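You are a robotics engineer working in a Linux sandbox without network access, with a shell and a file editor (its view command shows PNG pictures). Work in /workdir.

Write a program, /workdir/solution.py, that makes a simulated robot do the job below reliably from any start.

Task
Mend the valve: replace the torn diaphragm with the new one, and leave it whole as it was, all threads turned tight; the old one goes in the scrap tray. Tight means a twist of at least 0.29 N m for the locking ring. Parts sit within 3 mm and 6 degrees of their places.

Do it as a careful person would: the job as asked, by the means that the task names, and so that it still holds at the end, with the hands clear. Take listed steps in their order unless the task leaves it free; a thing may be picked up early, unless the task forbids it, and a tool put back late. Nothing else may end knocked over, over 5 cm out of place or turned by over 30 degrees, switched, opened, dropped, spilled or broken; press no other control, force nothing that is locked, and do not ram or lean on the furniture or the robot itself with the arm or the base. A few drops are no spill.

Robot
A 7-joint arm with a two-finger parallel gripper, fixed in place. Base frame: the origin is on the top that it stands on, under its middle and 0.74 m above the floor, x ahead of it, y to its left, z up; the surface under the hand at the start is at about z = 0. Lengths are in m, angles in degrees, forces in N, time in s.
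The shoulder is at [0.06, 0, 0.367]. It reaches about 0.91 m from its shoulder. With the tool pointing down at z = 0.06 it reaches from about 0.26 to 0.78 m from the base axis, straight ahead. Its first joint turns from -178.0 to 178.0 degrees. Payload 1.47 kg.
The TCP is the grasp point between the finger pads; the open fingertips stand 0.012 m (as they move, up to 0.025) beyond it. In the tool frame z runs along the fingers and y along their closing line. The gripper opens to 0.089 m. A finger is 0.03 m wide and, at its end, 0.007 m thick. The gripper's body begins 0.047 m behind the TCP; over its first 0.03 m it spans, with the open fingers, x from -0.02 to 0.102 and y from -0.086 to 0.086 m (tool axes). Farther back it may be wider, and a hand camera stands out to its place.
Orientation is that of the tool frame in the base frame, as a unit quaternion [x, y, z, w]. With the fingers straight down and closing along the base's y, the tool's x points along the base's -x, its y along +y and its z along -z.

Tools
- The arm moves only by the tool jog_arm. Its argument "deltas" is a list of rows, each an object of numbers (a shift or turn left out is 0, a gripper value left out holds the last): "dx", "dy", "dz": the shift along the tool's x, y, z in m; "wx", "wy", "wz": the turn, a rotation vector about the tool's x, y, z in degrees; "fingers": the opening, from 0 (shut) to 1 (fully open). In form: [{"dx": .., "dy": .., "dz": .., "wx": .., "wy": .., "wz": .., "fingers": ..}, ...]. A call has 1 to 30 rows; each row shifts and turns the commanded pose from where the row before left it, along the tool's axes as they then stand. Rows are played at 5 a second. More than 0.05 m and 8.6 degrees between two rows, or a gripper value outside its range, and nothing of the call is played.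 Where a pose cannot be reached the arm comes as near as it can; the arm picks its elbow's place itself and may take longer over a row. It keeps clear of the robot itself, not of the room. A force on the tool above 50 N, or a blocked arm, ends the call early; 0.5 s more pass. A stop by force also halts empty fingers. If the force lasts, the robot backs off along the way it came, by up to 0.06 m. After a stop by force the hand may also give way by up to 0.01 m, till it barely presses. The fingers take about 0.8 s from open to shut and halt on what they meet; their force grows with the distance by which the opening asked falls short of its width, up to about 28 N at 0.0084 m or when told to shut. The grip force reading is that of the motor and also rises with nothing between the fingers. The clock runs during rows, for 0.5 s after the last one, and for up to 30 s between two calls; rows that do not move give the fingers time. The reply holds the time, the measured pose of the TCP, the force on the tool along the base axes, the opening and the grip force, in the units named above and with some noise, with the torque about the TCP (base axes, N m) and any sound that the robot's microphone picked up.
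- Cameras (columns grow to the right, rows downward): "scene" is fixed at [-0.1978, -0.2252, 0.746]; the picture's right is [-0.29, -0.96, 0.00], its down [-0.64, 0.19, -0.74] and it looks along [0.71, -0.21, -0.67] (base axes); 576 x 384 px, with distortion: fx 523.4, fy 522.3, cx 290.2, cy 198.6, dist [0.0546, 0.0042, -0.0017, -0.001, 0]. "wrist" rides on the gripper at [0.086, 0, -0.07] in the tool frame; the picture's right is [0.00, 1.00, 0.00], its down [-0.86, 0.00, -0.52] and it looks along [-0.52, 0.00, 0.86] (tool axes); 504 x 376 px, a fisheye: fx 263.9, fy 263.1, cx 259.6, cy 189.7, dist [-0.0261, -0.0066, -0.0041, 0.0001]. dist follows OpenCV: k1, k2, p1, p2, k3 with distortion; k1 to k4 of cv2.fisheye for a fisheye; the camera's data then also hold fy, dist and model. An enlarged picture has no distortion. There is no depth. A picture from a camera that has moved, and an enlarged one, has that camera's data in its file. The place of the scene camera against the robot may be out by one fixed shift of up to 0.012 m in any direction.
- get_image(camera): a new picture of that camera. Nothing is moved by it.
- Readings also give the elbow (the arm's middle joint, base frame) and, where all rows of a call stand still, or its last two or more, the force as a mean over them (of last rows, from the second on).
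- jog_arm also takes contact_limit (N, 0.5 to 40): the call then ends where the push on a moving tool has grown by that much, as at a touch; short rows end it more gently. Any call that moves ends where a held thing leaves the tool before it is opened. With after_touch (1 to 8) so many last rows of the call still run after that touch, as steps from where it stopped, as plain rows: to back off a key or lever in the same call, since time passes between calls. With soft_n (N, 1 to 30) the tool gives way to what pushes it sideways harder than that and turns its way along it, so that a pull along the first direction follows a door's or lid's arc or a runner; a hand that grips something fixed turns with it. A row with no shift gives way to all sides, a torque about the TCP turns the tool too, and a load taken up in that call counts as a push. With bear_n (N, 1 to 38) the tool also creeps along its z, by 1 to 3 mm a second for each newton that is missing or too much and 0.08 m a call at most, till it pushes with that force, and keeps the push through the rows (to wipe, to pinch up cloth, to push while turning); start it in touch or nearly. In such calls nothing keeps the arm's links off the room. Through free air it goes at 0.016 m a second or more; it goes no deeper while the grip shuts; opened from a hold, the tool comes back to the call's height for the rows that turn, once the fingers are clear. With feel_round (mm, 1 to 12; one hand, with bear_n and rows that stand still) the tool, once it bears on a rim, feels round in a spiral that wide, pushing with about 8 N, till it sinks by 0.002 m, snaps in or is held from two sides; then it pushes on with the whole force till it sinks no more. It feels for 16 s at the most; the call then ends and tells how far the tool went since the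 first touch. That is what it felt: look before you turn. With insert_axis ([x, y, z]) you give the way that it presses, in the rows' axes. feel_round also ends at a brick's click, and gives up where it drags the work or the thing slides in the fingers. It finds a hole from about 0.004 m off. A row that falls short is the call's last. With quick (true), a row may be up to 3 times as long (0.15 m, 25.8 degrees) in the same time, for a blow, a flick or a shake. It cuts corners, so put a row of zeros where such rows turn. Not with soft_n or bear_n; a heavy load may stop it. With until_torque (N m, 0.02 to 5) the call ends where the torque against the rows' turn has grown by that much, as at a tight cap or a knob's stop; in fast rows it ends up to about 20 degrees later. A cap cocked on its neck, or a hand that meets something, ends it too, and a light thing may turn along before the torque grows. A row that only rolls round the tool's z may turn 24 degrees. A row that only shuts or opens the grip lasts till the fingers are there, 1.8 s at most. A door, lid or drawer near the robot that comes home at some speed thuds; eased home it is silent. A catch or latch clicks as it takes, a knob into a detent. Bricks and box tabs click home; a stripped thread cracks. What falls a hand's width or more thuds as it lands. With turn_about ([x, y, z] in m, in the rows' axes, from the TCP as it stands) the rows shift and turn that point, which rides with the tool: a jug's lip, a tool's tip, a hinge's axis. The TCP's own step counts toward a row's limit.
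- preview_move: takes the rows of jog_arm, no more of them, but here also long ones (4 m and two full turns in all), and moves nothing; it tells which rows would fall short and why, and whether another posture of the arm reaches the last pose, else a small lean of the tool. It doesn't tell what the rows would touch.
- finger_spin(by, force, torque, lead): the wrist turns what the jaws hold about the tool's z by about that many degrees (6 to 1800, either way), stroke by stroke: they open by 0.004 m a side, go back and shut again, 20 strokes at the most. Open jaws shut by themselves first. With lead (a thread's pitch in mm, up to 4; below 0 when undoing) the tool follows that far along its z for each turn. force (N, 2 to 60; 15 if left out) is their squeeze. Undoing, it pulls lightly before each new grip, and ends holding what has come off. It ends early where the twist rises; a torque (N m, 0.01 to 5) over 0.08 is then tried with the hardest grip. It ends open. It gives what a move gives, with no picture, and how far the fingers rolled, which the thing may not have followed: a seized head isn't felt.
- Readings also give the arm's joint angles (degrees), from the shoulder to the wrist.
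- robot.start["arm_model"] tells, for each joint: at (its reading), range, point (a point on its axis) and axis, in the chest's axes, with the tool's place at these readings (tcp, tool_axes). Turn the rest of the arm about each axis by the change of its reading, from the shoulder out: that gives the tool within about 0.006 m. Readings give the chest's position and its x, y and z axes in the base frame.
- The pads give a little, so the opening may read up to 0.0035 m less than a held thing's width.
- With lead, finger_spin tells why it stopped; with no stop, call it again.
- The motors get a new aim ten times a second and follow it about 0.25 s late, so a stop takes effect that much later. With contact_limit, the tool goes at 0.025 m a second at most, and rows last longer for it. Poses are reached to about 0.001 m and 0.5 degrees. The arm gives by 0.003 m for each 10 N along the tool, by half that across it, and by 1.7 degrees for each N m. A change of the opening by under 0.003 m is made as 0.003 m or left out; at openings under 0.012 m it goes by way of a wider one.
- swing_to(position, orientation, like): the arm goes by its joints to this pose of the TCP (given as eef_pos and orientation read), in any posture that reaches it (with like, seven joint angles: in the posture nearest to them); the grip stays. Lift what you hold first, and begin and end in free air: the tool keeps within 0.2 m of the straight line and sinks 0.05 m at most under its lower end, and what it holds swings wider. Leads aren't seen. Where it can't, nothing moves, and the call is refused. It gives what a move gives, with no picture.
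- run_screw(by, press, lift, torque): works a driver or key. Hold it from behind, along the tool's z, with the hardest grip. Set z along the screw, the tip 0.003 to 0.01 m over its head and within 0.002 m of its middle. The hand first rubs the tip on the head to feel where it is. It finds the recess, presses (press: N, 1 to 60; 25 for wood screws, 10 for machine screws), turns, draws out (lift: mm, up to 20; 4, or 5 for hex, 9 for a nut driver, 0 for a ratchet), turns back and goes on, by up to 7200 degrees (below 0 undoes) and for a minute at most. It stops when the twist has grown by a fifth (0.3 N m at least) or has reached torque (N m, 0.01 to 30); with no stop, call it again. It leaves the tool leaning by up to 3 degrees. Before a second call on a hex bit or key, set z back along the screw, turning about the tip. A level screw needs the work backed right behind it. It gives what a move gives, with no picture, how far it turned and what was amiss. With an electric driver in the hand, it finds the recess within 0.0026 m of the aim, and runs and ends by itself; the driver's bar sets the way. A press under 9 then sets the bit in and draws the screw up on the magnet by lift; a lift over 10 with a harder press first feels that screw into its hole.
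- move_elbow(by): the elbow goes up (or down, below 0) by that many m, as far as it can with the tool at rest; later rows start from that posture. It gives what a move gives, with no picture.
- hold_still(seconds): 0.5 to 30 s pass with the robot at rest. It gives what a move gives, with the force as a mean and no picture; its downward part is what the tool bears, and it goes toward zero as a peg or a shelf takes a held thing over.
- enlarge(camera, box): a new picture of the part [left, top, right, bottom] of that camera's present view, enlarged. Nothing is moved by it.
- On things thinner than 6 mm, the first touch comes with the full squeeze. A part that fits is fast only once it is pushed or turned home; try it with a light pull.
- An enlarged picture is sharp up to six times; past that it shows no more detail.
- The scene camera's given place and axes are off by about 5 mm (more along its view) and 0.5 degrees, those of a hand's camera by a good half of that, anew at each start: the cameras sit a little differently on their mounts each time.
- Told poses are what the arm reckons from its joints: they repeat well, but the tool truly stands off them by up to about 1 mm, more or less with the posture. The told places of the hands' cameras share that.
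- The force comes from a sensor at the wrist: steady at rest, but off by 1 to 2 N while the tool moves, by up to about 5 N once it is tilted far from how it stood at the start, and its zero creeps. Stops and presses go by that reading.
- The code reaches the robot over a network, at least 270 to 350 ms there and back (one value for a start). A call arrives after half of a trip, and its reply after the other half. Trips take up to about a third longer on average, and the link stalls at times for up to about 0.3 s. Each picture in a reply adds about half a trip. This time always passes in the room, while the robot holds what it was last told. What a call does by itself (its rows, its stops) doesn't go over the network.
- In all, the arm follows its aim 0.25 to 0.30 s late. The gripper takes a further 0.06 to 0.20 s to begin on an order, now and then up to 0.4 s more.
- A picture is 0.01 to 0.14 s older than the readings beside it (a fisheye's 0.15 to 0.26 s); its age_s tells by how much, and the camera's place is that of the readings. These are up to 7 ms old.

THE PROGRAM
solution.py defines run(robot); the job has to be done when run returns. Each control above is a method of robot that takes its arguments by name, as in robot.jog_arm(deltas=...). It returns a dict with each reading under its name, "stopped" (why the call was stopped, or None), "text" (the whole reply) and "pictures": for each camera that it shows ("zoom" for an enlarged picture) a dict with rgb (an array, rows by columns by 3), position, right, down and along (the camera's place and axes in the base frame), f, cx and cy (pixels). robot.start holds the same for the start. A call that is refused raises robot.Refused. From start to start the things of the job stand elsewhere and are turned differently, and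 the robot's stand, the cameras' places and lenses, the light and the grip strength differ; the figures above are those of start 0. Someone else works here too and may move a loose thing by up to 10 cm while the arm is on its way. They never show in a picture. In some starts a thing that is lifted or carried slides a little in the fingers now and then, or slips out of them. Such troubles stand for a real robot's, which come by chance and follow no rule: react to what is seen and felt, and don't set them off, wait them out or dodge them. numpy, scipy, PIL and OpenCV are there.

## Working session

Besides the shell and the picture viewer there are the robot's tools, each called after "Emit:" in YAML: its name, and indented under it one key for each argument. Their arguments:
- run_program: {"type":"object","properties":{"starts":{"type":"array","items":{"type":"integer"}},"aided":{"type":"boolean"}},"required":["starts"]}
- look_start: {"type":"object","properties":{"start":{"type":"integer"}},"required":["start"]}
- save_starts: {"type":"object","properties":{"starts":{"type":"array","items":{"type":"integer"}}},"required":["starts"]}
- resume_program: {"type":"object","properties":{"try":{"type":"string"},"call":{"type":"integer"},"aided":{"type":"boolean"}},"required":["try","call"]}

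Start 0 reads:
time: 0.0
eef_pos: [0.2005, -0.4891, 0.3859]
orientation: [0.0, 1.0, 0.0, 0.0]
force: [-0.1, 0.0, 0.0]
torque: [0.0, -0.01, 0.0]
gripper_width: 0.0887
grip_force: 0.1
joint angles: [-71.3, 5.9, -2.8, 100.1, 0.3, 74.0, 105.8]
elbow: [0.0838, -0.0792, 0.653]
chest position: [0.0001, 0.0001, 0.367]
chest axes: [[1.0, 0.0, 0.0], [0.0, 1.0, 0.0], [0.0, 0.0, 1.0]]
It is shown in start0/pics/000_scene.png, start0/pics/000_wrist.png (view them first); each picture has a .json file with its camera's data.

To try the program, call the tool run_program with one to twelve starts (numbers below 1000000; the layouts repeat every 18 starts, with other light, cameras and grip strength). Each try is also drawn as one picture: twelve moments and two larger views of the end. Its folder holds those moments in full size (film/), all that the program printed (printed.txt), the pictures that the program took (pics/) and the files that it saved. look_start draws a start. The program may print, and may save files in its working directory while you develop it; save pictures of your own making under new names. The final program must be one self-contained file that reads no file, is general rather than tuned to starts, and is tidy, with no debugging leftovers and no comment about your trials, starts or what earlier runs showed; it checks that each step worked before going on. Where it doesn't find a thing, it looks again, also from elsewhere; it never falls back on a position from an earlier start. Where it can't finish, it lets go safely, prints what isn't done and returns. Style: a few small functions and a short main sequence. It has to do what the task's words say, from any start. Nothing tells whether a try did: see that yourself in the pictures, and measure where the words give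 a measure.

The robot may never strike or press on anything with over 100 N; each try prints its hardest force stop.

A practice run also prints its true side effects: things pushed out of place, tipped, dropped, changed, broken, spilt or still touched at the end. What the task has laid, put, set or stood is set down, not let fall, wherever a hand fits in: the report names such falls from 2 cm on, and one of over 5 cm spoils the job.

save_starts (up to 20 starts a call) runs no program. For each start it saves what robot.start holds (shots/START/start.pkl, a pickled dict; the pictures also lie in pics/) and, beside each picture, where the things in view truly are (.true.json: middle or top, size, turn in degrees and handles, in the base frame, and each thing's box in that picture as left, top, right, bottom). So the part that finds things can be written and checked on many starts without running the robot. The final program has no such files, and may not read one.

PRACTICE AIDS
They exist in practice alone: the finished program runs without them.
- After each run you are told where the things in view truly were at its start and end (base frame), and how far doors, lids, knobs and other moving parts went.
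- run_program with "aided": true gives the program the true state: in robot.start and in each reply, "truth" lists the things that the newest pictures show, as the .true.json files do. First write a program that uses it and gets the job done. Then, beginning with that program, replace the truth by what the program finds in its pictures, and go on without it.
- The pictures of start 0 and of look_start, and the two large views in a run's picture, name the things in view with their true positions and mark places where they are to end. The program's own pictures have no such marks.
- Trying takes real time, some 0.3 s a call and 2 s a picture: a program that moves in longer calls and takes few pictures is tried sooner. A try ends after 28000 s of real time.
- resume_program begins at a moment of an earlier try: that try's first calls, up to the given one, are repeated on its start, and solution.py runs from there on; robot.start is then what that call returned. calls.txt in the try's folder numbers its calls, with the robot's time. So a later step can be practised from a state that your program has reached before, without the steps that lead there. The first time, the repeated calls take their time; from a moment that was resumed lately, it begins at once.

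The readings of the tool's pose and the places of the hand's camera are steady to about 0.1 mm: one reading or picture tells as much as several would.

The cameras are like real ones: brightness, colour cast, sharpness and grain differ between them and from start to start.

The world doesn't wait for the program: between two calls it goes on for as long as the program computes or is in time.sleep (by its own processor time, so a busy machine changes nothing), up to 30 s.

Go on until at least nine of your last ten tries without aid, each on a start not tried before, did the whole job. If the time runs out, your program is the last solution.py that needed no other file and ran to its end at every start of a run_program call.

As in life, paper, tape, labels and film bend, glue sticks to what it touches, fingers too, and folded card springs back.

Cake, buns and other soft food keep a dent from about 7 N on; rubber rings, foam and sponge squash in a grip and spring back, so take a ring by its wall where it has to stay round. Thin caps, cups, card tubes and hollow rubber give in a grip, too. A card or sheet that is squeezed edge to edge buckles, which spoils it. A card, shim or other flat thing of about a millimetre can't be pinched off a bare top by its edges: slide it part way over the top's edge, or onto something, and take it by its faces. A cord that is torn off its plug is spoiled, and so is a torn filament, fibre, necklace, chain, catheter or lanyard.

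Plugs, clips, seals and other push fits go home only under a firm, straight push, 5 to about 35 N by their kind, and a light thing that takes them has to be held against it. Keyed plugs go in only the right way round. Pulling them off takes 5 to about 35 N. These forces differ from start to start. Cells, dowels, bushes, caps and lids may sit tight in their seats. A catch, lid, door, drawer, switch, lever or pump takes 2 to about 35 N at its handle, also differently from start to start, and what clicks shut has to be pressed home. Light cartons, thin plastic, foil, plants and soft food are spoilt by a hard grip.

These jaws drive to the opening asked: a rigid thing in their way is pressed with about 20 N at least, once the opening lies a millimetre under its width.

```bash
cd /workdir; ls -laR . | head -50; cat start0/pics/*.json; nproc; free -g; python3 -V; pip list 2>/dev/null
```

```text
.:
total 16
drwxr-xr-x  4 agent agent 4096 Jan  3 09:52 .
drwxr-xr-x 22 root  root  4096 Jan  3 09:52 ..
drwxr-xr-x  2 agent agent 4096 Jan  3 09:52 pics
drwxr-xr-x  3 agent agent 4096 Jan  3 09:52 start0

./pics:
total 8
drwxr-xr-x 2 agent agent 4096 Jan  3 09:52 .
drwxr-xr-x 4 agent agent 4096 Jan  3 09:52 ..

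./start0:
total 12
drwxr-xr-x 3 agent agent 4096 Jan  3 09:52 .
drwxr-xr-x 4 agent agent 4096 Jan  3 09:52 ..
drwxr-xr-x 2 agent agent 4096 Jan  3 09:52 pics

./start0/pics:
total 580
drwxr-xr-x 2 agent agent   4096 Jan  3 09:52 .
drwxr-xr-x 3 agent agent   4096 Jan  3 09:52 ..
-rw-r--r-- 1 agent agent    278 Jan  1  1970 000_scene.json
-rw-r--r-- 1 agent agent 318908 Jan  1  1970 000_scene.png
-rw-r--r-- 1 agent agent    275 Jan  1  1970 000_wrist.json
-rw-r--r-- 1 agent agent 257291 Jan  1  1970 000_wrist.png
{"position": [-0.1978, -0.2252, 0.746], "right": [-0.2886, -0.9574, 0.0], "down": [-0.6398, 0.1929, -0.7439], "along": [0.7123, -0.2147, -0.6683], "f": 523.4, "cx": 290.2, "cy": 198.6, "fy": 522.3, "dist": [0.0546, 0.0042, -0.0017, -0.001, 0], "model": "radial", "age_s": 0.045}{"position": [0.1146, -0.4885, 0.4551], "right": [-0.0007, 1.0, -0.0001], "down": [0.8557, 0.0006, 0.5174], "along": [0.5174, 0.0002, -0.8557], "f": 263.9, "cx": 259.6, "cy": 189.7, "fy": 263.1, "dist": [-0.0261, -0.0066, -0.0041, 0.0001], "model": "fisheye", "age_s": 0.216}2
               total        used        free      shared  buff/cache   available
Mem:               3           0           3           0           0           3
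Swap:              0           0           0
Python 3.13.15
```

View /workdir/start0/pics/000_scene.png

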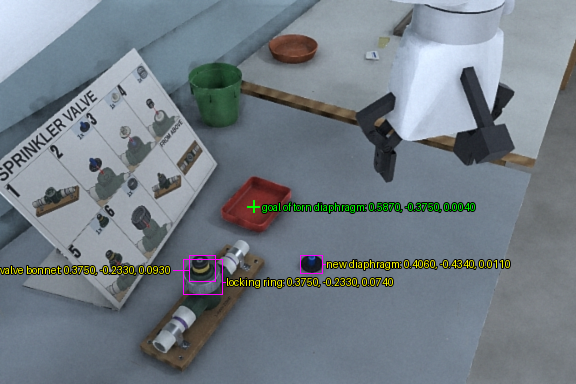

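View /workdir/start0/pics/000_wrist.png

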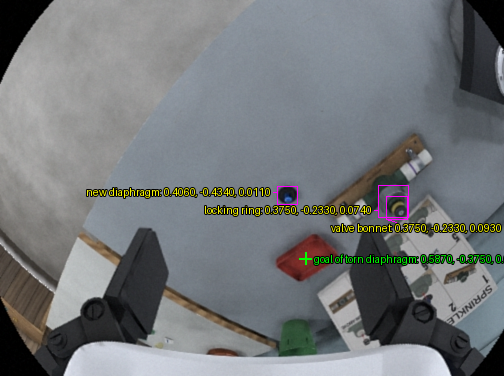

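Emit:
save_starts:
  starts: [0,1,2,3,4,5,6,7,8,9,10,11,12,13,14,15,16,17]

```text
shots/0: start.pkl, pics/000_scene.true.json, pics/000_wrist.true.json
shots/1: start.pkl, pics/000_scene.true.json, pics/000_wrist.true.json
shots/2: start.pkl, pics/000_scene.true.json, pics/000_wrist.true.json
shots/3: start.pkl, pics/000_scene.true.json, pics/000_wrist.true.json
shots/4: start.pkl, pics/000_scene.true.json, pics/000_wrist.true.json
shots/5: start.pkl, pics/000_scene.true.json, pics/000_wrist.true.json
shots/6: start.pkl, pics/000_scene.true.json, pics/000_wrist.true.json
shots/7: start.pkl, pics/000_scene.true.json, pics/000_wrist.true.json
shots/8: start.pkl, pics/000_scene.true.json, pics/000_wrist.true.json
shots/9: start.pkl, pics/000_scene.true.json, pics/000_wrist.true.json
shots/10: start.pkl, pics/000_scene.true.json, pics/000_wrist.true.json
shots/11: start.pkl, pics/000_scene.true.json, pics/000_wrist.true.json
shots/12: start.pkl, pics/000_scene.true.json, pics/000_wrist.true.json
shots/13: start.pkl, pics/000_scene.true.json, pics/000_wrist.true.json
shots/14: start.pkl, pics/000_scene.true.json, pics/000_wrist.true.json
shots/15: start.pkl, pics/000_scene.true.json, pics/000_wrist.true.json
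shots/16: start.pkl, pics/000_scene.true.json, pics/000_wrist.true.json
shots/17: start.pkl, pics/000_scene.true.json, pics/000_wrist.true.json
```

```bash
cd /workdir; ls -R shots | head -30; for f in shots/0/pics/*.true.json; do echo $f; cat $f; echo; done; python3 -c "
import pickle
d=pickle.load(open('shots/0/start.pkl','rb'))
for k,v in d.items():
    if k!='pictures': print(k, v)
for c,p in d['pictures'].items():
    print(c,{k:(v if k!='rgb' else v.shape) for k,v in p.items()})
"; python3 -c "import cv2,scipy,numpy;print(cv2.__version__,scipy.__version__,numpy.__version__)"; python3 -c "import matplotlib"; which gcc g++
```

```text
shots:
0
1
10
11
12
13
14
15
16
17
2
3
4
5
6
7
8
9

shots/0:
pics
start.pkl

shots/0/pics:
000_scene.json
000_scene.png
000_scene.true.json
000_wrist.json
000_wrist.png
shots/0/pics/000_scene.true.json
{"time_s": 0.0, "things": [{"name": "new diaphragm", "centre": [0.406, -0.434, 0.011], "size": [0.041, 0.041, 0.022], "yaw": 89.0, "tilt": 0, "foot_top_z": [0.0, 0.022], "box": [300, 255, 322, 273]}, {"name": "valve bonnet", "centre": [0.375, -0.233, 0.093], "size": [0.051, 0.051, 0.041], "yaw": -45.0, "tilt": 0, "foot_top_z": [0.072, 0.113], "box": [189, 255, 215, 281]}, {"name": "locking ring", "centre": [0.375, -0.233, 0.074], "size": [0.06, 0.06, 0.024], "yaw": -45.0, "tilt": 0, "foot_top_z": [0.062, 0.086], "box": [183, 259, 222, 294]}, {"name": "valve scrap", "top": [0.587, -0.375, 0.004], "size": [0.124, 0.094], "yaw": -45.0}]}
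shots/0/pics/000_wrist.true.json
{"time_s": 0.0, "things": [{"name": "new diaphragm", "centre": [0.406, -0.434, 0.011], "size": [0.041, 0.041, 0.022], "yaw": 89.0, "tilt": 0, "foot_top_z": [0.0, 0.022], "box": [277, 186, 297, 204]}, {"name": "valve bonnet", "centre": [0.375, -0.233, 0.093], "size": [0.051, 0.051, 0.041], "yaw": -45.0, "tilt": 0, "foot_top_z": [0.072, 0.113], "box": [386, 196, 407, 219]}, {"name": "locking ring", "centre": [0.375, -0.233, 0.074], "size": [0.06, 0.06, 0.024], "yaw": -45.0, "tilt": 0, "foot_top_z": [0.062, 0.086], "box": [378, 185, 408, 217]}, {"name": "valve scrap", "top": [0.587, -0.375, 0.004], "size": [0.124, 0.094], "yaw": -45.0}]}
stopped None
text time: 0.0
eef_pos: [0.2005, -0.4891, 0.3859]
orientation: [0.0, 1.0, 0.0, 0.0]
force: [-0.1, 0.0, 0.0]
torque: [0.0, -0.01, 0.0]
gripper_width: 0.0887
grip_force: 0.1
joint angles: [-71.3, 5.9, -2.8, 100.1, 0.3, 74.0, 105.8]
elbow: [0.0838, -0.0792, 0.653]
chest position: [0.0001, 0.0001, 0.367]
chest axes: [[1.0, 0.0, 0.0], [0.0, 1.0, 0.0], [0.0, 0.0, 1.0]]
time 0.0
eef_pos [0.2005, -0.4891, 0.3859]
orientation [0.0, 1.0, 0.0, 0.0]
force [-0.1, 0.0, 0.0]
torque [0.0, -0.01, 0.0]
gripper_width 0.0887
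grip_force 0.1
joint angles [-71.3, 5.9, -2.8, 100.1, 0.3, 74.0, 105.8]
elbow [0.0838, -0.0792, 0.653]
chest position [0.0001, 0.0001, 0.367]
chest axes [[1.0, 0.0, 0.0], [0.0, 1.0, 0.0], [0.0, 0.0, 1.0]]
arm_model {'at': [-71.31, 5.93, -2.82, 100.15, 0.31, 73.96, 105.84], 'range': [[-175.0, 175.0], [-116.0, 118.0], [-175.0, 175.0], [-3.0, 181.0], [-175.0, 175.0], [-95.0, 178.0], [-175.0, 175.0]], 'point': [[0.06, 0.0, 0.0], [0.06, 0.0, 0.0], [0.0697, -0.0287, 0.2915], [0.084, -0.0789, 0.286], [0.1799, -0.4161, 0.2657], [0.1799, -0.4161, 0.2657], [0.2006, -0.4892, 0.1687]], 'axis': [[0.0, 0.0, 1.0], [0.9473, 0.3205, 0.0], [0.0331, -0.0979, 0.9946], [0.9618, 0.2738, -0.0051], [0.2617, -0.9246, -0.2768], [0.9622, 0.2724, 0.0001], [0.0, 0.0005, -1.0]], 'slides': [False, False, False, False, False, False, False], 'tcp': [0.2006, -0.4891, 0.0189], 'tool_axes': [[-1.0, 0.0006, 0.0], [0.0006, 1.0, 0.0005], [0.0, 0.0005, -1.0]]}
scene {'position': array([-0.1978, -0.2252,  0.746 ]), 'right': array([-0.2886, -0.9574,  0.    ]), 'down': array([-0.6398,  0.1929, -0.7439]), 'along': array([ 0.7123, -0.2147, -0.6683]), 'f': 523.4, 'cx': 290.2, 'cy': 198.6, 'fy': 522.3, 'dist': array([ 0.0546,  0.0042, -0.0017, -0.001 ,  0.    ]), 'model': 'radial', 'age_s': 0.045, 'rgb': (384, 576, 3)}
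wrist {'position': array([ 0.1146, -0.4885,  0.4551]), 'right': array([-7.e-04,  1.e+00, -1.e-04]), 'down': array([8.557e-01, 6.000e-04, 5.174e-01]), 'along': array([ 5.174e-01,  2.000e-04, -8.557e-01]), 'f': 263.9, 'cx': 259.6, 'cy': 189.7, 'fy': 263.1, 'dist': array([-0.0261, -0.0066, -0.0041,  0.0001]), 'model': 'fisheye', 'age_s': 0.216, 'rgb': (376, 504, 3)}
4.12.0 1.16.1 2.3.5Traceback (most recent call last):
  File "<string>", line 1, in <module>
    import matplotlib
ModuleNotFoundError: No module named 'matplotlib'
which: no gcc in (/usr/local/sbin:/usr/local/bin:/usr/sbin:/usr/bin:/sbin:/bin)
which: no g++ in (/usr/local/sbin:/usr/local/bin:/usr/sbin:/usr/bin:/sbin:/bin)
```

```bash
cd /workdir; mkdir -p my; cat > my/mont.py <<'E'
import pickle, numpy as np, cv2, json
for cam in ['scene','wrist']:
  for part in range(2):
    ims=[]
    for s in range(part*9,part*9+9):
        d=pickle.load(open(f'shots/{s}/start.pkl','rb'))
        im=d['pictures'][cam]['rgb'][:,:,::-1].copy()
        im=cv2.resize(im,(576,384)) if cam=='scene' else cv2.resize(im,(504,376))
        cv2.putText(im,str(s),(5,25),0,0.9,(0,255,255),2)
        ims.append(im)
    cv2.imwrite(f'my/m_{cam}{part}.png',np.vstack([np.hstack(ims[i*3:i*3+3]) for i in range(3)]))
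for s in range(18):
    d=pickle.load(open(f'shots/{s}/start.pkl','rb'))
    print(s,d['eef_pos'],d['orientation'],d['pictures']['scene']['position'],d['pictures']['scene']['rgb'].shape,d['pictures']['wrist']['rgb'].shape,d['pictures']['wrist']['f'], d['joint angles'])
    for t in json.load(open(f'shots/{s}/pics/000_scene.true.json'))['things']:
        print('    ',t['name'],t.get('centre',t.get('top')),t['size'],t['yaw'],t.get('foot_top_z'))
E
python3 my/mont.py
```

```text
0 [0.2005, -0.4891, 0.3859] [0.0, 1.0, 0.0, 0.0] [-0.1978 -0.2252  0.746 ] (384, 576, 3) (376, 504, 3) 263.9 [-71.3, 5.9, -2.8, 100.1, 0.3, 74.0, 105.8]
     new diaphragm [0.406, -0.434, 0.011] [0.041, 0.041, 0.022] 89.0 [0.0, 0.022]
     valve bonnet [0.375, -0.233, 0.093] [0.051, 0.051, 0.041] -45.0 [0.072, 0.113]
     locking ring [0.375, -0.233, 0.074] [0.06, 0.06, 0.024] -45.0 [0.062, 0.086]
     valve scrap [0.587, -0.375, 0.004] [0.124, 0.094] -45.0 None
1 [0.2715, -0.352, 0.327] [0.0, 1.0, -0.001, -0.001] [ 0.7345 -0.7368  0.8359] (384, 576, 3) (376, 504, 3) 263.9 [-63.5, -11.1, 4.3, 128.8, 0.8, 62.2, 120.4]
     new diaphragm [0.45, -0.329, 0.011] [0.041, 0.041, 0.022] 84.0 [0.0, 0.022]
     valve bonnet [0.481, -0.198, 0.093] [0.051, 0.051, 0.041] -45.0 [0.072, 0.113]
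     locking ring [0.481, -0.198, 0.074] [0.06, 0.06, 0.024] -45.0 [0.062, 0.086]
     valve scrap [0.625, -0.417, 0.004] [0.124, 0.094] -50.0 None
2 [0.3751, 0.0063, 0.3722] [0.0, 1.0, 0.0, 0.0] [ 0.5843 -0.9146  0.8924] (384, 576, 3) (376, 504, 3) 263.9 [73.9, -59.1, -48.5, 135.3, -40.0, 92.1, -137.9]
     new diaphragm [0.271, -0.383, 0.011] [0.041, 0.041, 0.022] 173.0 [0.0, 0.022]
     valve bonnet [0.375, -0.304, 0.093] [0.051, 0.051, 0.041] -45.0 [0.072, 0.113]
     locking ring [0.375, -0.304, 0.074] [0.06, 0.06, 0.024] -45.0 [0.062, 0.086]
     valve scrap [0.556, -0.521, 0.004] [0.124, 0.094] 119.0 None
     leaflet [0.482, -0.086, 0.133] [0.42, 0.193, 0.265] -42.0 [0.0, 0.265]
     clay plant pot [0.24, 0.269, 0.07] [0.155, 0.155, 0.14] -115.0 [0.0, 0.14]
3 [0.4076, -0.2065, 0.3454] [0.001, 1.0, 0.001, 0.0] [-0.2919 -0.363   0.5929] (384, 576, 3) (376, 504, 3) 263.9 [-57.1, -14.4, 24.3, 127.6, 6.5, 65.8, 143.9]
     new diaphragm [0.319, -0.234, 0.011] [0.041, 0.041, 0.022] -110.0 [0.0, 0.022]
     valve bonnet [0.375, -0.163, 0.093] [0.051, 0.051, 0.041] -45.0 [0.072, 0.113]
     locking ring [0.375, -0.163, 0.074] [0.06, 0.06, 0.024] -45.0 [0.062, 0.086]
     valve scrap [0.487, -0.381, 0.004] [0.124, 0.094] -160.0 None
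     leaflet [0.529, -0.051, 0.133] [0.42, 0.193, 0.265] -39.0 [0.0, 0.265]
     scrap tray [0.487, -0.381, 0.012] [0.13, 0.1, 0.024] -160.0 [0.0, 0.024]
4 [0.3889, -0.3524, 0.293] [0.0, 1.0, 0.0, 0.0] [ 0.4855 -0.9449  0.8539] (384, 576, 3) (376, 504, 3) 263.9 [-45.8, 4.3, -1.2, 117.6, 0.1, 58.1, 133.0]
     new diaphragm [0.499, -0.553, 0.011] [0.041, 0.041, 0.022] -130.0 [0.0, 0.022]
     valve bonnet [0.481, -0.269, 0.093] [0.051, 0.051, 0.041] -45.0 [0.072, 0.113]
     locking ring [0.481, -0.269, 0.074] [0.06, 0.06, 0.024] -45.0 [0.062, 0.086]
     valve scrap [0.693, -0.41, 0.004] [0.124, 0.094] -45.0 None
     scrap tray [0.693, -0.41, 0.012] [0.13, 0.1, 0.024] -45.0 [0.0, 0.024]
     leaflet [0.703, -0.122, 0.133] [0.42, 0.193, 0.265] -47.0 [0.0, 0.265]
5 [0.4134, -0.2332, 0.3593] [0.0, 1.0, 0.0, 0.0] [ 0.6488 -1.3973  0.7588] (384, 576, 3) (376, 504, 3) 263.9 [-43.9, -10.1, 9.8, 122.3, 1.9, 67.7, 145.0]
     new diaphragm [0.54, -0.448, 0.011] [0.041, 0.041, 0.022] -155.0 [0.0, 0.022]
     valve bonnet [0.481, -0.269, 0.093] [0.051, 0.051, 0.041] -45.0 [0.072, 0.113]
     locking ring [0.481, -0.269, 0.074] [0.06, 0.06, 0.024] -45.0 [0.062, 0.086]
     valve scrap [0.693, -0.41, 0.004] [0.124, 0.094] -45.0 None
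     leaflet [0.687, -0.086, 0.133] [0.42, 0.193, 0.265] -50.0 [0.0, 0.265]
6 [0.5239, -0.0113, 0.2929] [0.001, 1.0, 0.0, 0.001] [ 0.8327 -0.8293  0.6603] (384, 576, 3) (376, 504, 3) 263.9 [96.2, -33.5, -86.6, 119.5, -36.6, 67.5, -153.9]
     new diaphragm [0.442, -0.396, 0.011] [0.041, 0.041, 0.022] 119.0 [0.0, 0.022]
     valve bonnet [0.445, -0.233, 0.093] [0.051, 0.051, 0.041] -45.0 [0.072, 0.113]
     locking ring [0.445, -0.233, 0.074] [0.06, 0.06, 0.024] -45.0 [0.062, 0.086]
     valve scrap [0.601, -0.361, 0.004] [0.124, 0.094] 143.0 None
     leaflet [0.617, -0.043, 0.133] [0.42, 0.193, 0.265] -32.0 [0.0, 0.265]
7 [0.3824, 0.0748, 0.3786] [0.0, 1.0, 0.001, 0.0] [ 0.6489 -0.7594  0.8276] (384, 576, 3) (376, 504, 3) 263.9 [70.4, -43.1, -43.0, 133.8, -28.0, 81.6, -139.4]
     new diaphragm [0.52, -0.428, 0.011] [0.041, 0.041, 0.022] -96.0 [0.0, 0.022]
     valve bonnet [0.41, -0.198, 0.093] [0.051, 0.051, 0.041] -45.0 [0.072, 0.113]
     locking ring [0.41, -0.198, 0.074] [0.06, 0.06, 0.024] -45.0 [0.062, 0.086]
     valve scrap [0.622, -0.339, 0.004] [0.124, 0.094] -45.0 None
     leaflet [0.477, 0.023, 0.133] [0.42, 0.193, 0.265] -35.0 [0.0, 0.265]
     clay plant pot [0.276, 0.375, 0.07] [0.155, 0.155, 0.14] -115.0 [0.0, 0.14]
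8 [0.3645, -0.2735, 0.3635] [0.0, 1.0, 0.0, 0.0] [ 0.5788 -0.8492  0.7242] (384, 576, 3) (376, 504, 3) 263.9 [-48.6, -12.9, 6.1, 124.4, 1.5, 68.4, 136.8]
     new diaphragm [0.533, -0.365, 0.011] [0.041, 0.041, 0.022] 47.0 [0.0, 0.022]
     valve bonnet [0.41, -0.198, 0.093] [0.051, 0.051, 0.041] -45.0 [0.072, 0.113]
     locking ring [0.41, -0.198, 0.074] [0.06, 0.06, 0.024] -45.0 [0.062, 0.086]
     valve scrap [0.361, -0.303, 0.004] [0.124, 0.094] -58.0 None
     scrap tray [0.361, -0.303, 0.012] [0.13, 0.1, 0.024] -58.0 [0.0, 0.024]
     leaflet [0.588, -0.07, 0.133] [0.42, 0.193, 0.265] -49.0 [0.0, 0.265]
9 [0.4952, 0.011, 0.34] [-0.003, 1.0, 0.0, 0.001] [ 0.2497 -0.7793  0.8823] (384, 576, 3) (376, 504, 3) 263.9 [96.1, -51.2, -71.5, 118.6, -48.0, 85.2, -141.0]
     new diaphragm [0.354, -0.369, 0.011] [0.041, 0.041, 0.022] -10.0 [0.0, 0.022]
     valve bonnet [0.41, -0.198, 0.093] [0.051, 0.051, 0.041] -45.0 [0.072, 0.113]
     locking ring [0.41, -0.198, 0.074] [0.06, 0.06, 0.024] -45.0 [0.062, 0.086]
     valve scrap [0.622, -0.34, 0.004] [0.124, 0.094] -45.0 None
     leaflet [0.468, 0.032, 0.133] [0.42, 0.193, 0.265] -56.0 [0.0, 0.265]
10 [0.4751, -0.2044, 0.3787] [0.0, 1.0, 0.0, -0.001] [-0.2805 -0.1989  0.6821] (384, 576, 3) (376, 504, 3) 263.9 [-29.8, -2.9, 3.5, 111.6, 0.2, 71.3, 153.6]
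     new diaphragm [0.415, -0.479, 0.011] [0.041, 0.041, 0.022] 57.0 [0.0, 0.022]
     valve bonnet [0.339, -0.269, 0.093] [0.051, 0.051, 0.041] -45.0 [0.072, 0.113]
     locking ring [0.339, -0.269, 0.074] [0.06, 0.06, 0.024] -45.0 [0.062, 0.086]
     valve scrap [0.551, -0.41, 0.004] [0.124, 0.094] -45.0 None
     leaflet [0.533, -0.099, 0.133] [0.42, 0.193, 0.265] -44.0 [0.0, 0.265]
     scrap tray [0.551, -0.41, 0.012] [0.13, 0.1, 0.024] -45.0 [0.0, 0.024]
11 [0.46, -0.0558, 0.2913] [-0.001, 1.0, 0.0, 0.001] [ 0.4025 -0.9885  0.7741] (384, 576, 3) (376, 504, 3) 263.9 [-95.8, -52.4, 71.9, 129.9, 50.3, 78.3, 132.2]
     new diaphragm [0.499, -0.44, 0.011] [0.041, 0.041, 0.022] -176.0 [0.0, 0.022]
     valve bonnet [0.481, -0.269, 0.093] [0.051, 0.051, 0.041] -45.0 [0.072, 0.113]
     locking ring [0.481, -0.269, 0.074] [0.06, 0.06, 0.024] -45.0 [0.062, 0.086]
     valve scrap [0.693, -0.41, 0.004] [0.124, 0.094] -45.0 None
     leaflet [0.614, -0.038, 0.133] [0.42, 0.193, 0.265] -58.0 [0.0, 0.265]
     clay plant pot [0.347, 0.304, 0.07] [0.155, 0.155, 0.14] -115.0 [0.0, 0.14]
12 [0.4224, -0.1159, 0.3275] [-0.001, 1.0, 0.001, 0.0] [-0.1407 -0.1633  0.8234] (384, 576, 3) (376, 504, 3) 263.9 [-45.2, -18.9, 25.1, 134.2, 8.9, 63.3, 154.6]
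     new diaphragm [0.356, -0.394, 0.011] [0.041, 0.041, 0.022] 122.0 [0.0, 0.022]
     valve bonnet [0.375, -0.163, 0.093] [0.051, 0.051, 0.041] -45.0 [0.072, 0.113]
     locking ring [0.375, -0.163, 0.074] [0.06, 0.06, 0.024] -45.0 [0.062, 0.086]
     valve scrap [0.587, -0.304, 0.004] [0.124, 0.094] -45.0 None
     leaflet [0.591, -0.045, 0.133] [0.42, 0.193, 0.265] -44.0 [0.0, 0.265]
     scrap tray [0.587, -0.304, 0.012] [0.13, 0.1, 0.024] -45.0 [0.0, 0.024]
13 [0.1274, -0.3342, 0.3821] [0.001, 1.0, 0.0, 0.001] [ 0.488  -0.9223  0.6213] (384, 576, 3) (376, 504, 3) 263.9 [-85.7, -27.0, 5.8, 133.4, 2.8, 73.5, 98.8]
     new diaphragm [0.416, -0.19, 0.011] [0.041, 0.041, 0.022] -90.0 [0.0, 0.022]
     valve bonnet [0.304, -0.233, 0.093] [0.051, 0.051, 0.041] -45.0 [0.072, 0.113]
     locking ring [0.304, -0.233, 0.074] [0.06, 0.06, 0.024] -45.0 [0.062, 0.086]
     valve scrap [0.516, -0.375, 0.004] [0.124, 0.094] -45.0 None
14 [0.4409, -0.0319, 0.3232] [0.0, 1.0, 0.001, 0.0] [-0.3287 -0.1926  0.5931] (384, 576, 3) (376, 504, 3) 263.9 [-41.0, -19.8, 33.1, 134.2, 12.1, 63.1, 165.0]
     new diaphragm [0.362, -0.36, 0.011] [0.041, 0.041, 0.022] -131.0 [0.0, 0.022]
     valve bonnet [0.41, -0.198, 0.093] [0.051, 0.051, 0.041] -45.0 [0.072, 0.113]
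     locking ring [0.41, -0.198, 0.074] [0.06, 0.06, 0.024] -45.0 [0.062, 0.086]
     valve scrap [0.563, -0.305, 0.004] [0.124, 0.094] 52.0 None
     leaflet [0.654, -0.085, 0.133] [0.42, 0.193, 0.265] -41.0 [0.0, 0.265]
     scrap tray [0.563, -0.305, 0.012] [0.13, 0.1, 0.024] 52.0 [0.0, 0.024]
15 [0.1108, -0.461, 0.2965] [0.0, 1.0, 0.0, 0.0] [ 0.6234 -1.3955  0.8736] (384, 576, 3) (376, 504, 3) 263.9 [-83.8, 0.7, 0.1, 121.3, 0.0, 58.0, 96.3]
     new diaphragm [0.445, -0.517, 0.011] [0.041, 0.041, 0.022] -124.0 [0.0, 0.022]
     valve bonnet [0.445, -0.304, 0.093] [0.051, 0.051, 0.041] -45.0 [0.072, 0.113]
     locking ring [0.445, -0.304, 0.074] [0.06, 0.06, 0.024] -45.0 [0.062, 0.086]
     valve scrap [0.658, -0.446, 0.004] [0.124, 0.094] -45.0 None
16 [0.4156, -0.2026, 0.3582] [0.001, 1.0, 0.001, 0.0] [ 0.4424 -1.0105  0.7631] (384, 576, 3) (376, 504, 3) 263.9 [-59.4, -14.2, 27.1, 124.9, 7.1, 68.0, 144.5]
     new diaphragm [0.493, -0.37, 0.011] [0.041, 0.041, 0.022] -64.0 [0.0, 0.022]
     valve bonnet [0.375, -0.375, 0.093] [0.051, 0.051, 0.041] -45.0 [0.072, 0.113]
     locking ring [0.375, -0.375, 0.074] [0.06, 0.06, 0.024] -45.0 [0.062, 0.086]
     valve scrap [0.587, -0.516, 0.004] [0.124, 0.094] -45.0 None
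     leaflet [0.509, -0.169, 0.133] [0.42, 0.193, 0.265] -45.0 [0.0, 0.265]
17 [0.2267, -0.3229, 0.3482] [0.0, 1.0, 0.0, 0.0] [ 0.4916 -0.9455  0.8161] (384, 576, 3) (376, 504, 3) 263.9 [-67.4, -21.4, 4.2, 134.6, 1.7, 66.8, 115.9]
     new diaphragm [0.525, -0.422, 0.011] [0.041, 0.041, 0.022] -169.0 [0.0, 0.022]
     valve bonnet [0.481, -0.269, 0.093] [0.051, 0.051, 0.041] -45.0 [0.072, 0.113]
     locking ring [0.481, -0.269, 0.074] [0.06, 0.06, 0.024] -45.0 [0.062, 0.086]
     valve scrap [0.636, -0.49, 0.004] [0.124, 0.094] 24.0 None
```

View /workdir/my/m_scene0.png

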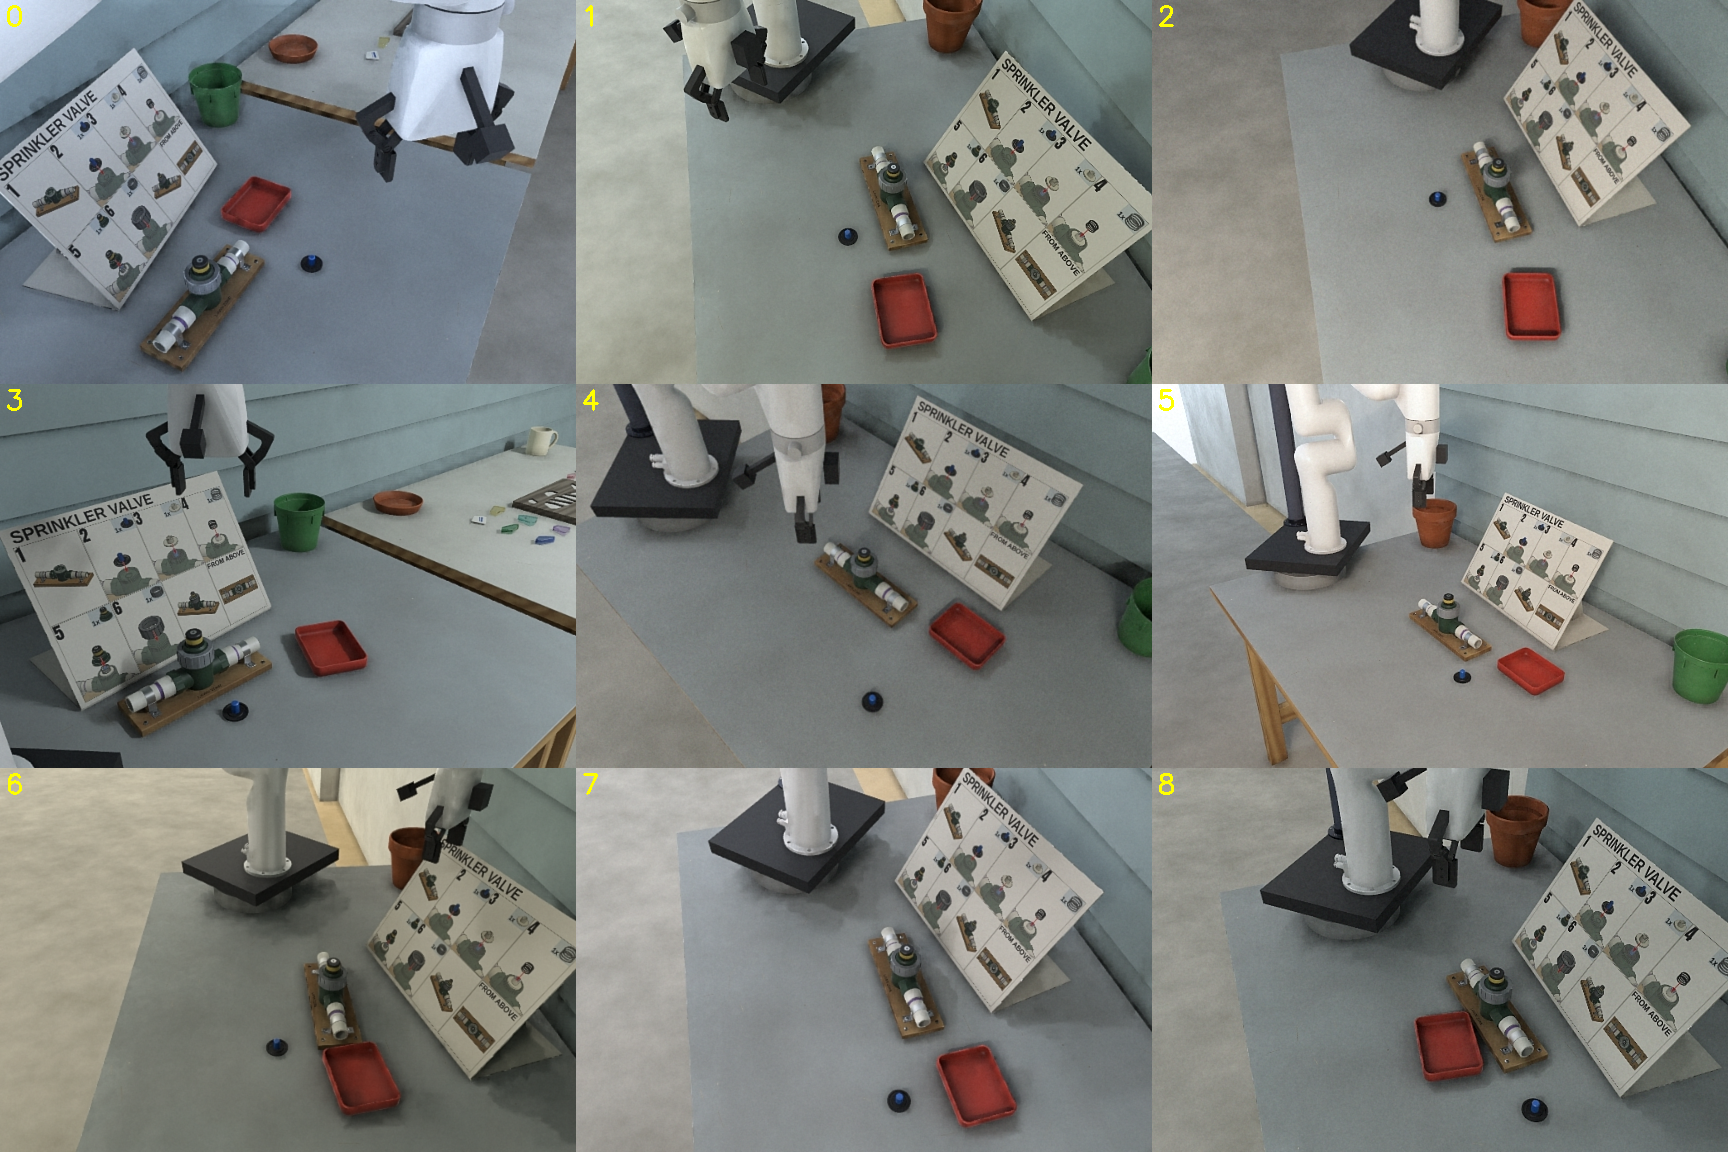

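View /workdir/my/m_scene1.png

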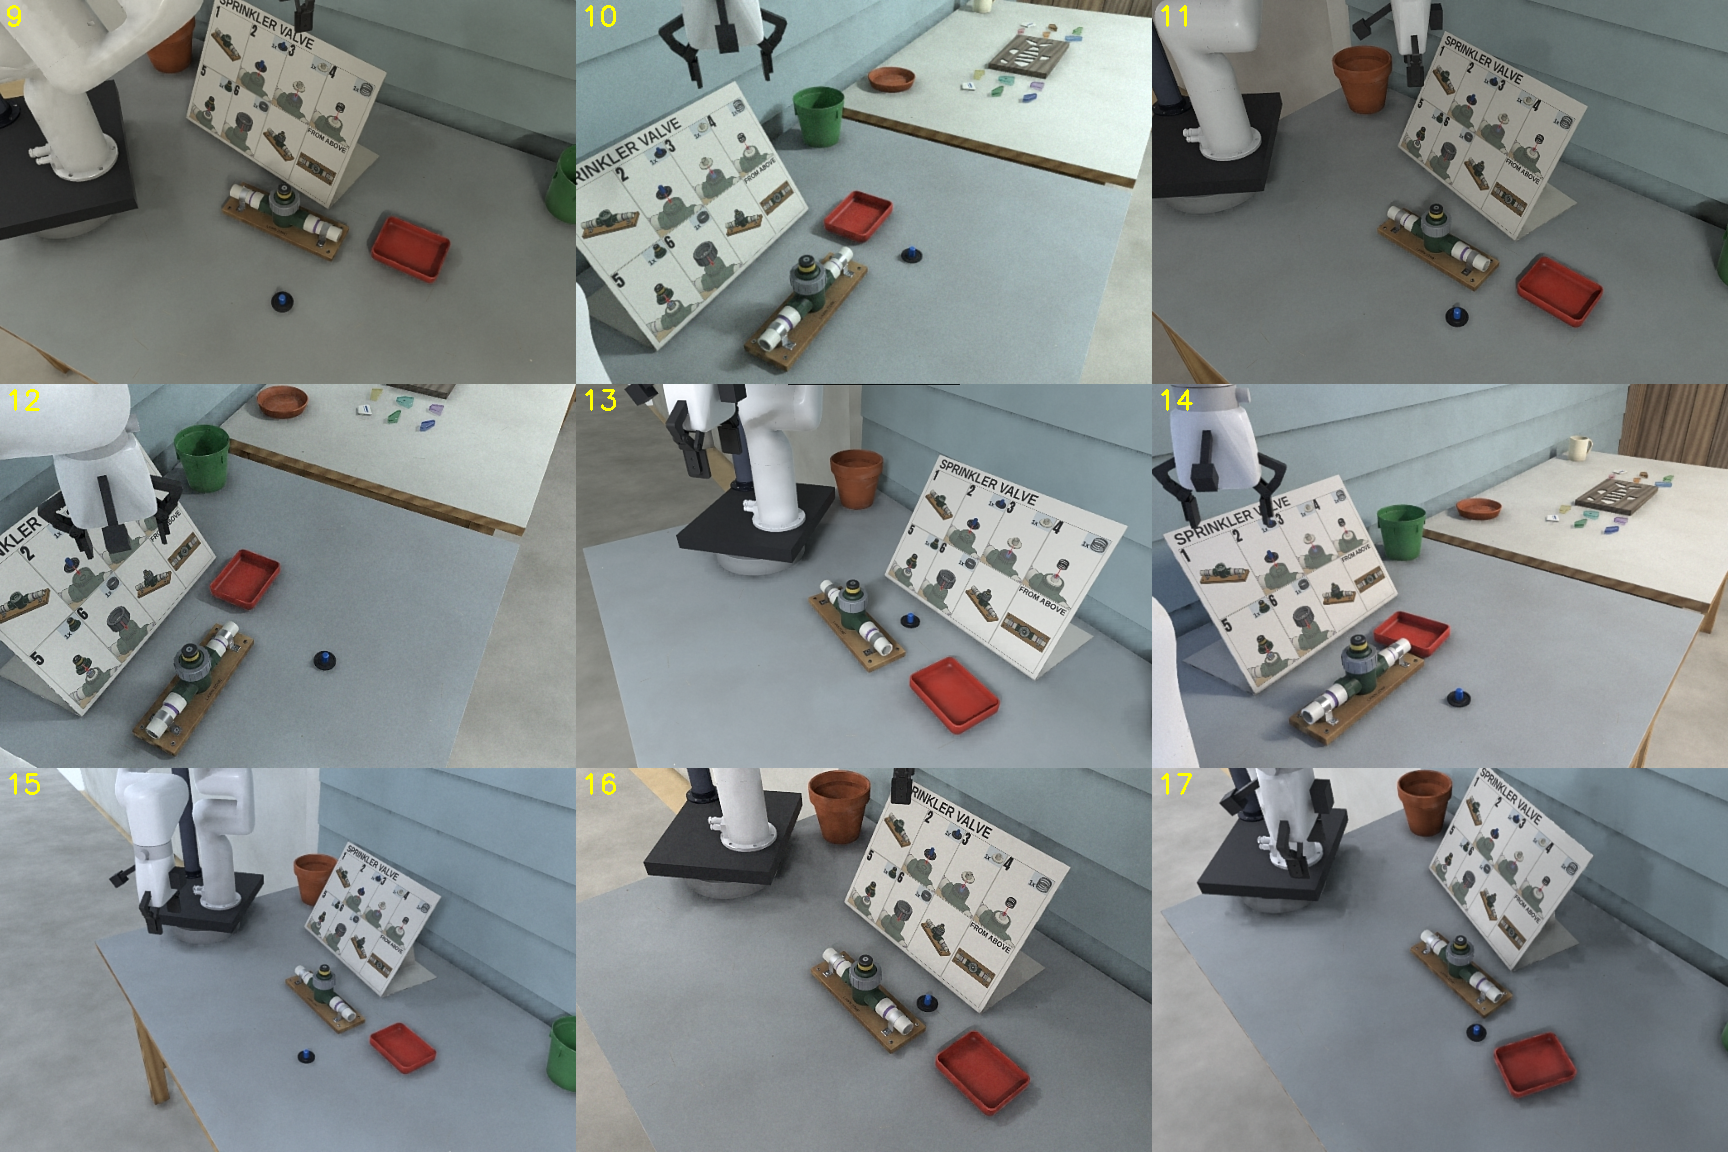

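```bash
cd /workdir; cat > solution.py <<'E'
import numpy as np
def run(robot):
    for box in [[290,70,560,310],[330,90,420,170],[380,110,470,190],[420,125,510,205],[470,140,560,220],[300,150,390,230],[340,165,430,245],[380,190,470,270],[410,205,500,285],[240,180,330,270],[255,188,300,250],[318,222,350,250]]:
        r=robot.enlarge(camera='scene',box=box)
        print(r['text'])
        print({k:(v if k!='rgb' else v.shape) for k,v in r['pictures']['zoom'].items()})
E
```

```text
(no output)
```

Emit:
run_program:
  starts: [13]
  aided: true

```text
start 13: the program ran to its end; ended at 6 s after 12 calls; force stops 0; side effects: none; picture: runs/002_start13/film.png
truly, at the start (base frame, m): new diaphragm middle [0.416, -0.19, 0.011], turned -90.0 degrees; valve bonnet middle [0.304, -0.233, 0.093], turned -45.0 degrees; locking ring middle [0.304, -0.233, 0.074], turned -45.0 degrees; valve scrap top [0.516, -0.375, 0.004], turned -45.0 degrees
truly, at the end (base frame, m): new diaphragm middle [0.416, -0.19, 0.011], turned -90.0 degrees; valve bonnet middle [0.304, -0.233, 0.093], turned -45.0 degrees; locking ring middle [0.304, -0.233, 0.074], turned -45.0 degrees; valve scrap top [0.516, -0.375, 0.004], turned -45.0 degrees
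: 2198.8, 'cx': -546.2, 'cy': 352.5, 'age_s': 0.09, 'rgb': (384, 576, 3)}
4.83 times; it has an f, cx and cy of its own
{'position': array([ 0.488 , -0.9223,  0.6213]), 'right': array([0.974 , 0.2266, 0.    ]), 'down': array([ 0.131 , -0.5629, -0.8161]), 'along': array([-0.185 ,  0.7948, -0.578 ]), 'f': 2207.9, 'cx': -784.1, 'cy': 280.4, 'age_s': 0.092, 'rgb': (384, 576, 3)}
4.79 times; it has an f, cx and cy of its own
{'position': array([ 0.488 , -0.9223,  0.6213]), 'right': array([0.974 , 0.2266, 0.    ]), 'down': array([ 0.131 , -0.5629, -0.8161]), 'along': array([-0.185 ,  0.7948, -0.578 ]), 'f': 2189.8, 'cx': 25.6, 'cy': 233.0, 'age_s': 0.091, 'rgb': (384, 576, 3)}
4.79 times; it has an f, cx and cy of its own
{'position': array([ 0.488 , -0.9223,  0.6213]), 'right': array([0.974 , 0.2266, 0.    ]), 'down': array([ 0.131 , -0.5629, -0.8161]), 'along': array([-0.185 ,  0.7948, -0.578 ]), 'f': 2189.8, 'cx': -165.1, 'cy': 160.9, 'age_s': 0.091, 'rgb': (384, 576, 3)}
4.80 times; it has an f, cx and cy of its own
{'position': array([ 0.488 , -0.9223,  0.6213]), 'right': array([0.974 , 0.2266, 0.    ]), 'down': array([ 0.131 , -0.5629, -0.8161]), 'along': array([-0.185 ,  0.7948, -0.578 ]), 'f': 2192.1, 'cx': -355.4, 'cy': 41.1, 'age_s': 0.07, 'rgb': (384, 576, 3)}
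4.81 times; it has an f, cx and cy of its own
{'position': array([ 0.488 , -0.9223,  0.6213]), 'right': array([0.974 , 0.2266, 0.    ]), 'down': array([ 0.131 , -0.5629, -0.8161]), 'along': array([-0.185 ,  0.7948, -0.578 ]), 'f': 2198.8, 'cx': -499.2, 'cy': -31.2, 'age_s': 0.069, 'rgb': (384, 576, 3)}
4.26 times; it has an f, cx and cy of its own
{'position': array([ 0.488 , -0.9223,  0.6213]), 'right': array([0.974 , 0.2266, 0.    ]), 'down': array([ 0.131 , -0.5629, -0.8161]), 'along': array([-0.185 ,  0.7948, -0.578 ]), 'f': 1945.7, 'cx': 310.0, 'cy': 79.3, 'age_s': 0.085, 'rgb': (384, 576, 3)}
6.18 times; it has an f, cx and cy of its own
{'position': array([ 0.488 , -0.9223,  0.6213]), 'right': array([0.974 , 0.2266, 0.    ]), 'down': array([ 0.131 , -0.5629, -0.8161]), 'along': array([-0.185 ,  0.7948, -0.578 ]), 'f': 2823.8, 'cx': 366.2, 'cy': 65.6, 'age_s': 0.091, 'rgb': (384, 576, 3)}
13.70 times; it has an f, cx and cy of its own
{'position': array([ 0.488 , -0.9223,  0.6213]), 'right': array([0.974 , 0.2266, 0.    ]), 'down': array([ 0.131 , -0.5629, -0.8161]), 'along': array([-0.185 ,  0.7948, -0.578 ]), 'f': 6256.7, 'cx': -311.6, 'cy': -321.4, 'age_s': 0.073, 'rgb': (384, 576, 3)}
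```

```bash
cd /workdir; ls runs/002_start13 runs/002_start13/*/; cat runs/002_start13/calls.txt; cat > my/tile.py <<'E'
import sys, cv2, numpy as np
# tile.py out ncols scale files...
out,nc,sc=sys.argv[1],int(sys.argv[2]),float(sys.argv[3])
ims=[]
for f in sys.argv[4:]:
    im=cv2.imread(f); im=cv2.resize(im,None,fx=sc,fy=sc,interpolation=cv2.INTER_CUBIC if sc>1 else cv2.INTER_AREA)
    cv2.putText(im,'/'.join(f.split('/')[-3:]).replace('/pics','').replace('.png',''),(3,14),0,0.45,(0,255,255),1)
    ims.append(im)
h=max(i.shape[0] for i in ims); w=max(i.shape[1] for i in ims)
nr=-(-len(ims)//nc)
M=np.zeros((nr*h,nc*w,3),np.uint8)
for k,i in enumerate(ims):
    M[k//nc*h:k//nc*h+i.shape[0],k%nc*w:k%nc*w+i.shape[1]]=i
cv2.imwrite(out,M)
E
python3 my/tile.py my/t.png 3 1 runs/002_start13/pics/*zoom*.png
```

```text
runs/002_start13:
calls.txt
film
film.png
pics
printed.txt
solution.py

runs/002_start13/film/:
00_0s.png
01_0s.png
02_0s.png
03_5s.png
04_5s.png
05_5s.png
06_5s.png
07_5s.png
08_5s.png
09_6s.png
10_6s.png
11_6s.png

runs/002_start13/pics/:
000_scene.json
000_scene.png
000_wrist.json
000_wrist.png
001_zoom.json
001_zoom.png
002_zoom.json
002_zoom.png
003_zoom.json
003_zoom.png
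004_zoom.json
004_zoom.png
005_zoom.json
005_zoom.png
006_zoom.json
006_zoom.png
007_zoom.json
007_zoom.png
008_zoom.json
008_zoom.png
009_zoom.json
009_zoom.png
010_zoom.json
010_zoom.png
011_zoom.json
011_zoom.png
013_zoom.json
013_zoom.png
1 0.2 s enlarge
2 0.7 s enlarge
3 1.2 s enlarge
4 1.7 s enlarge
5 2.1 s enlarge
6 2.7 s enlarge
7 3.2 s enlarge
8 3.7 s enlarge
9 4.2 s enlarge
10 4.8 s enlarge
11 5.3 s enlarge
12 5.9 s enlarge
```

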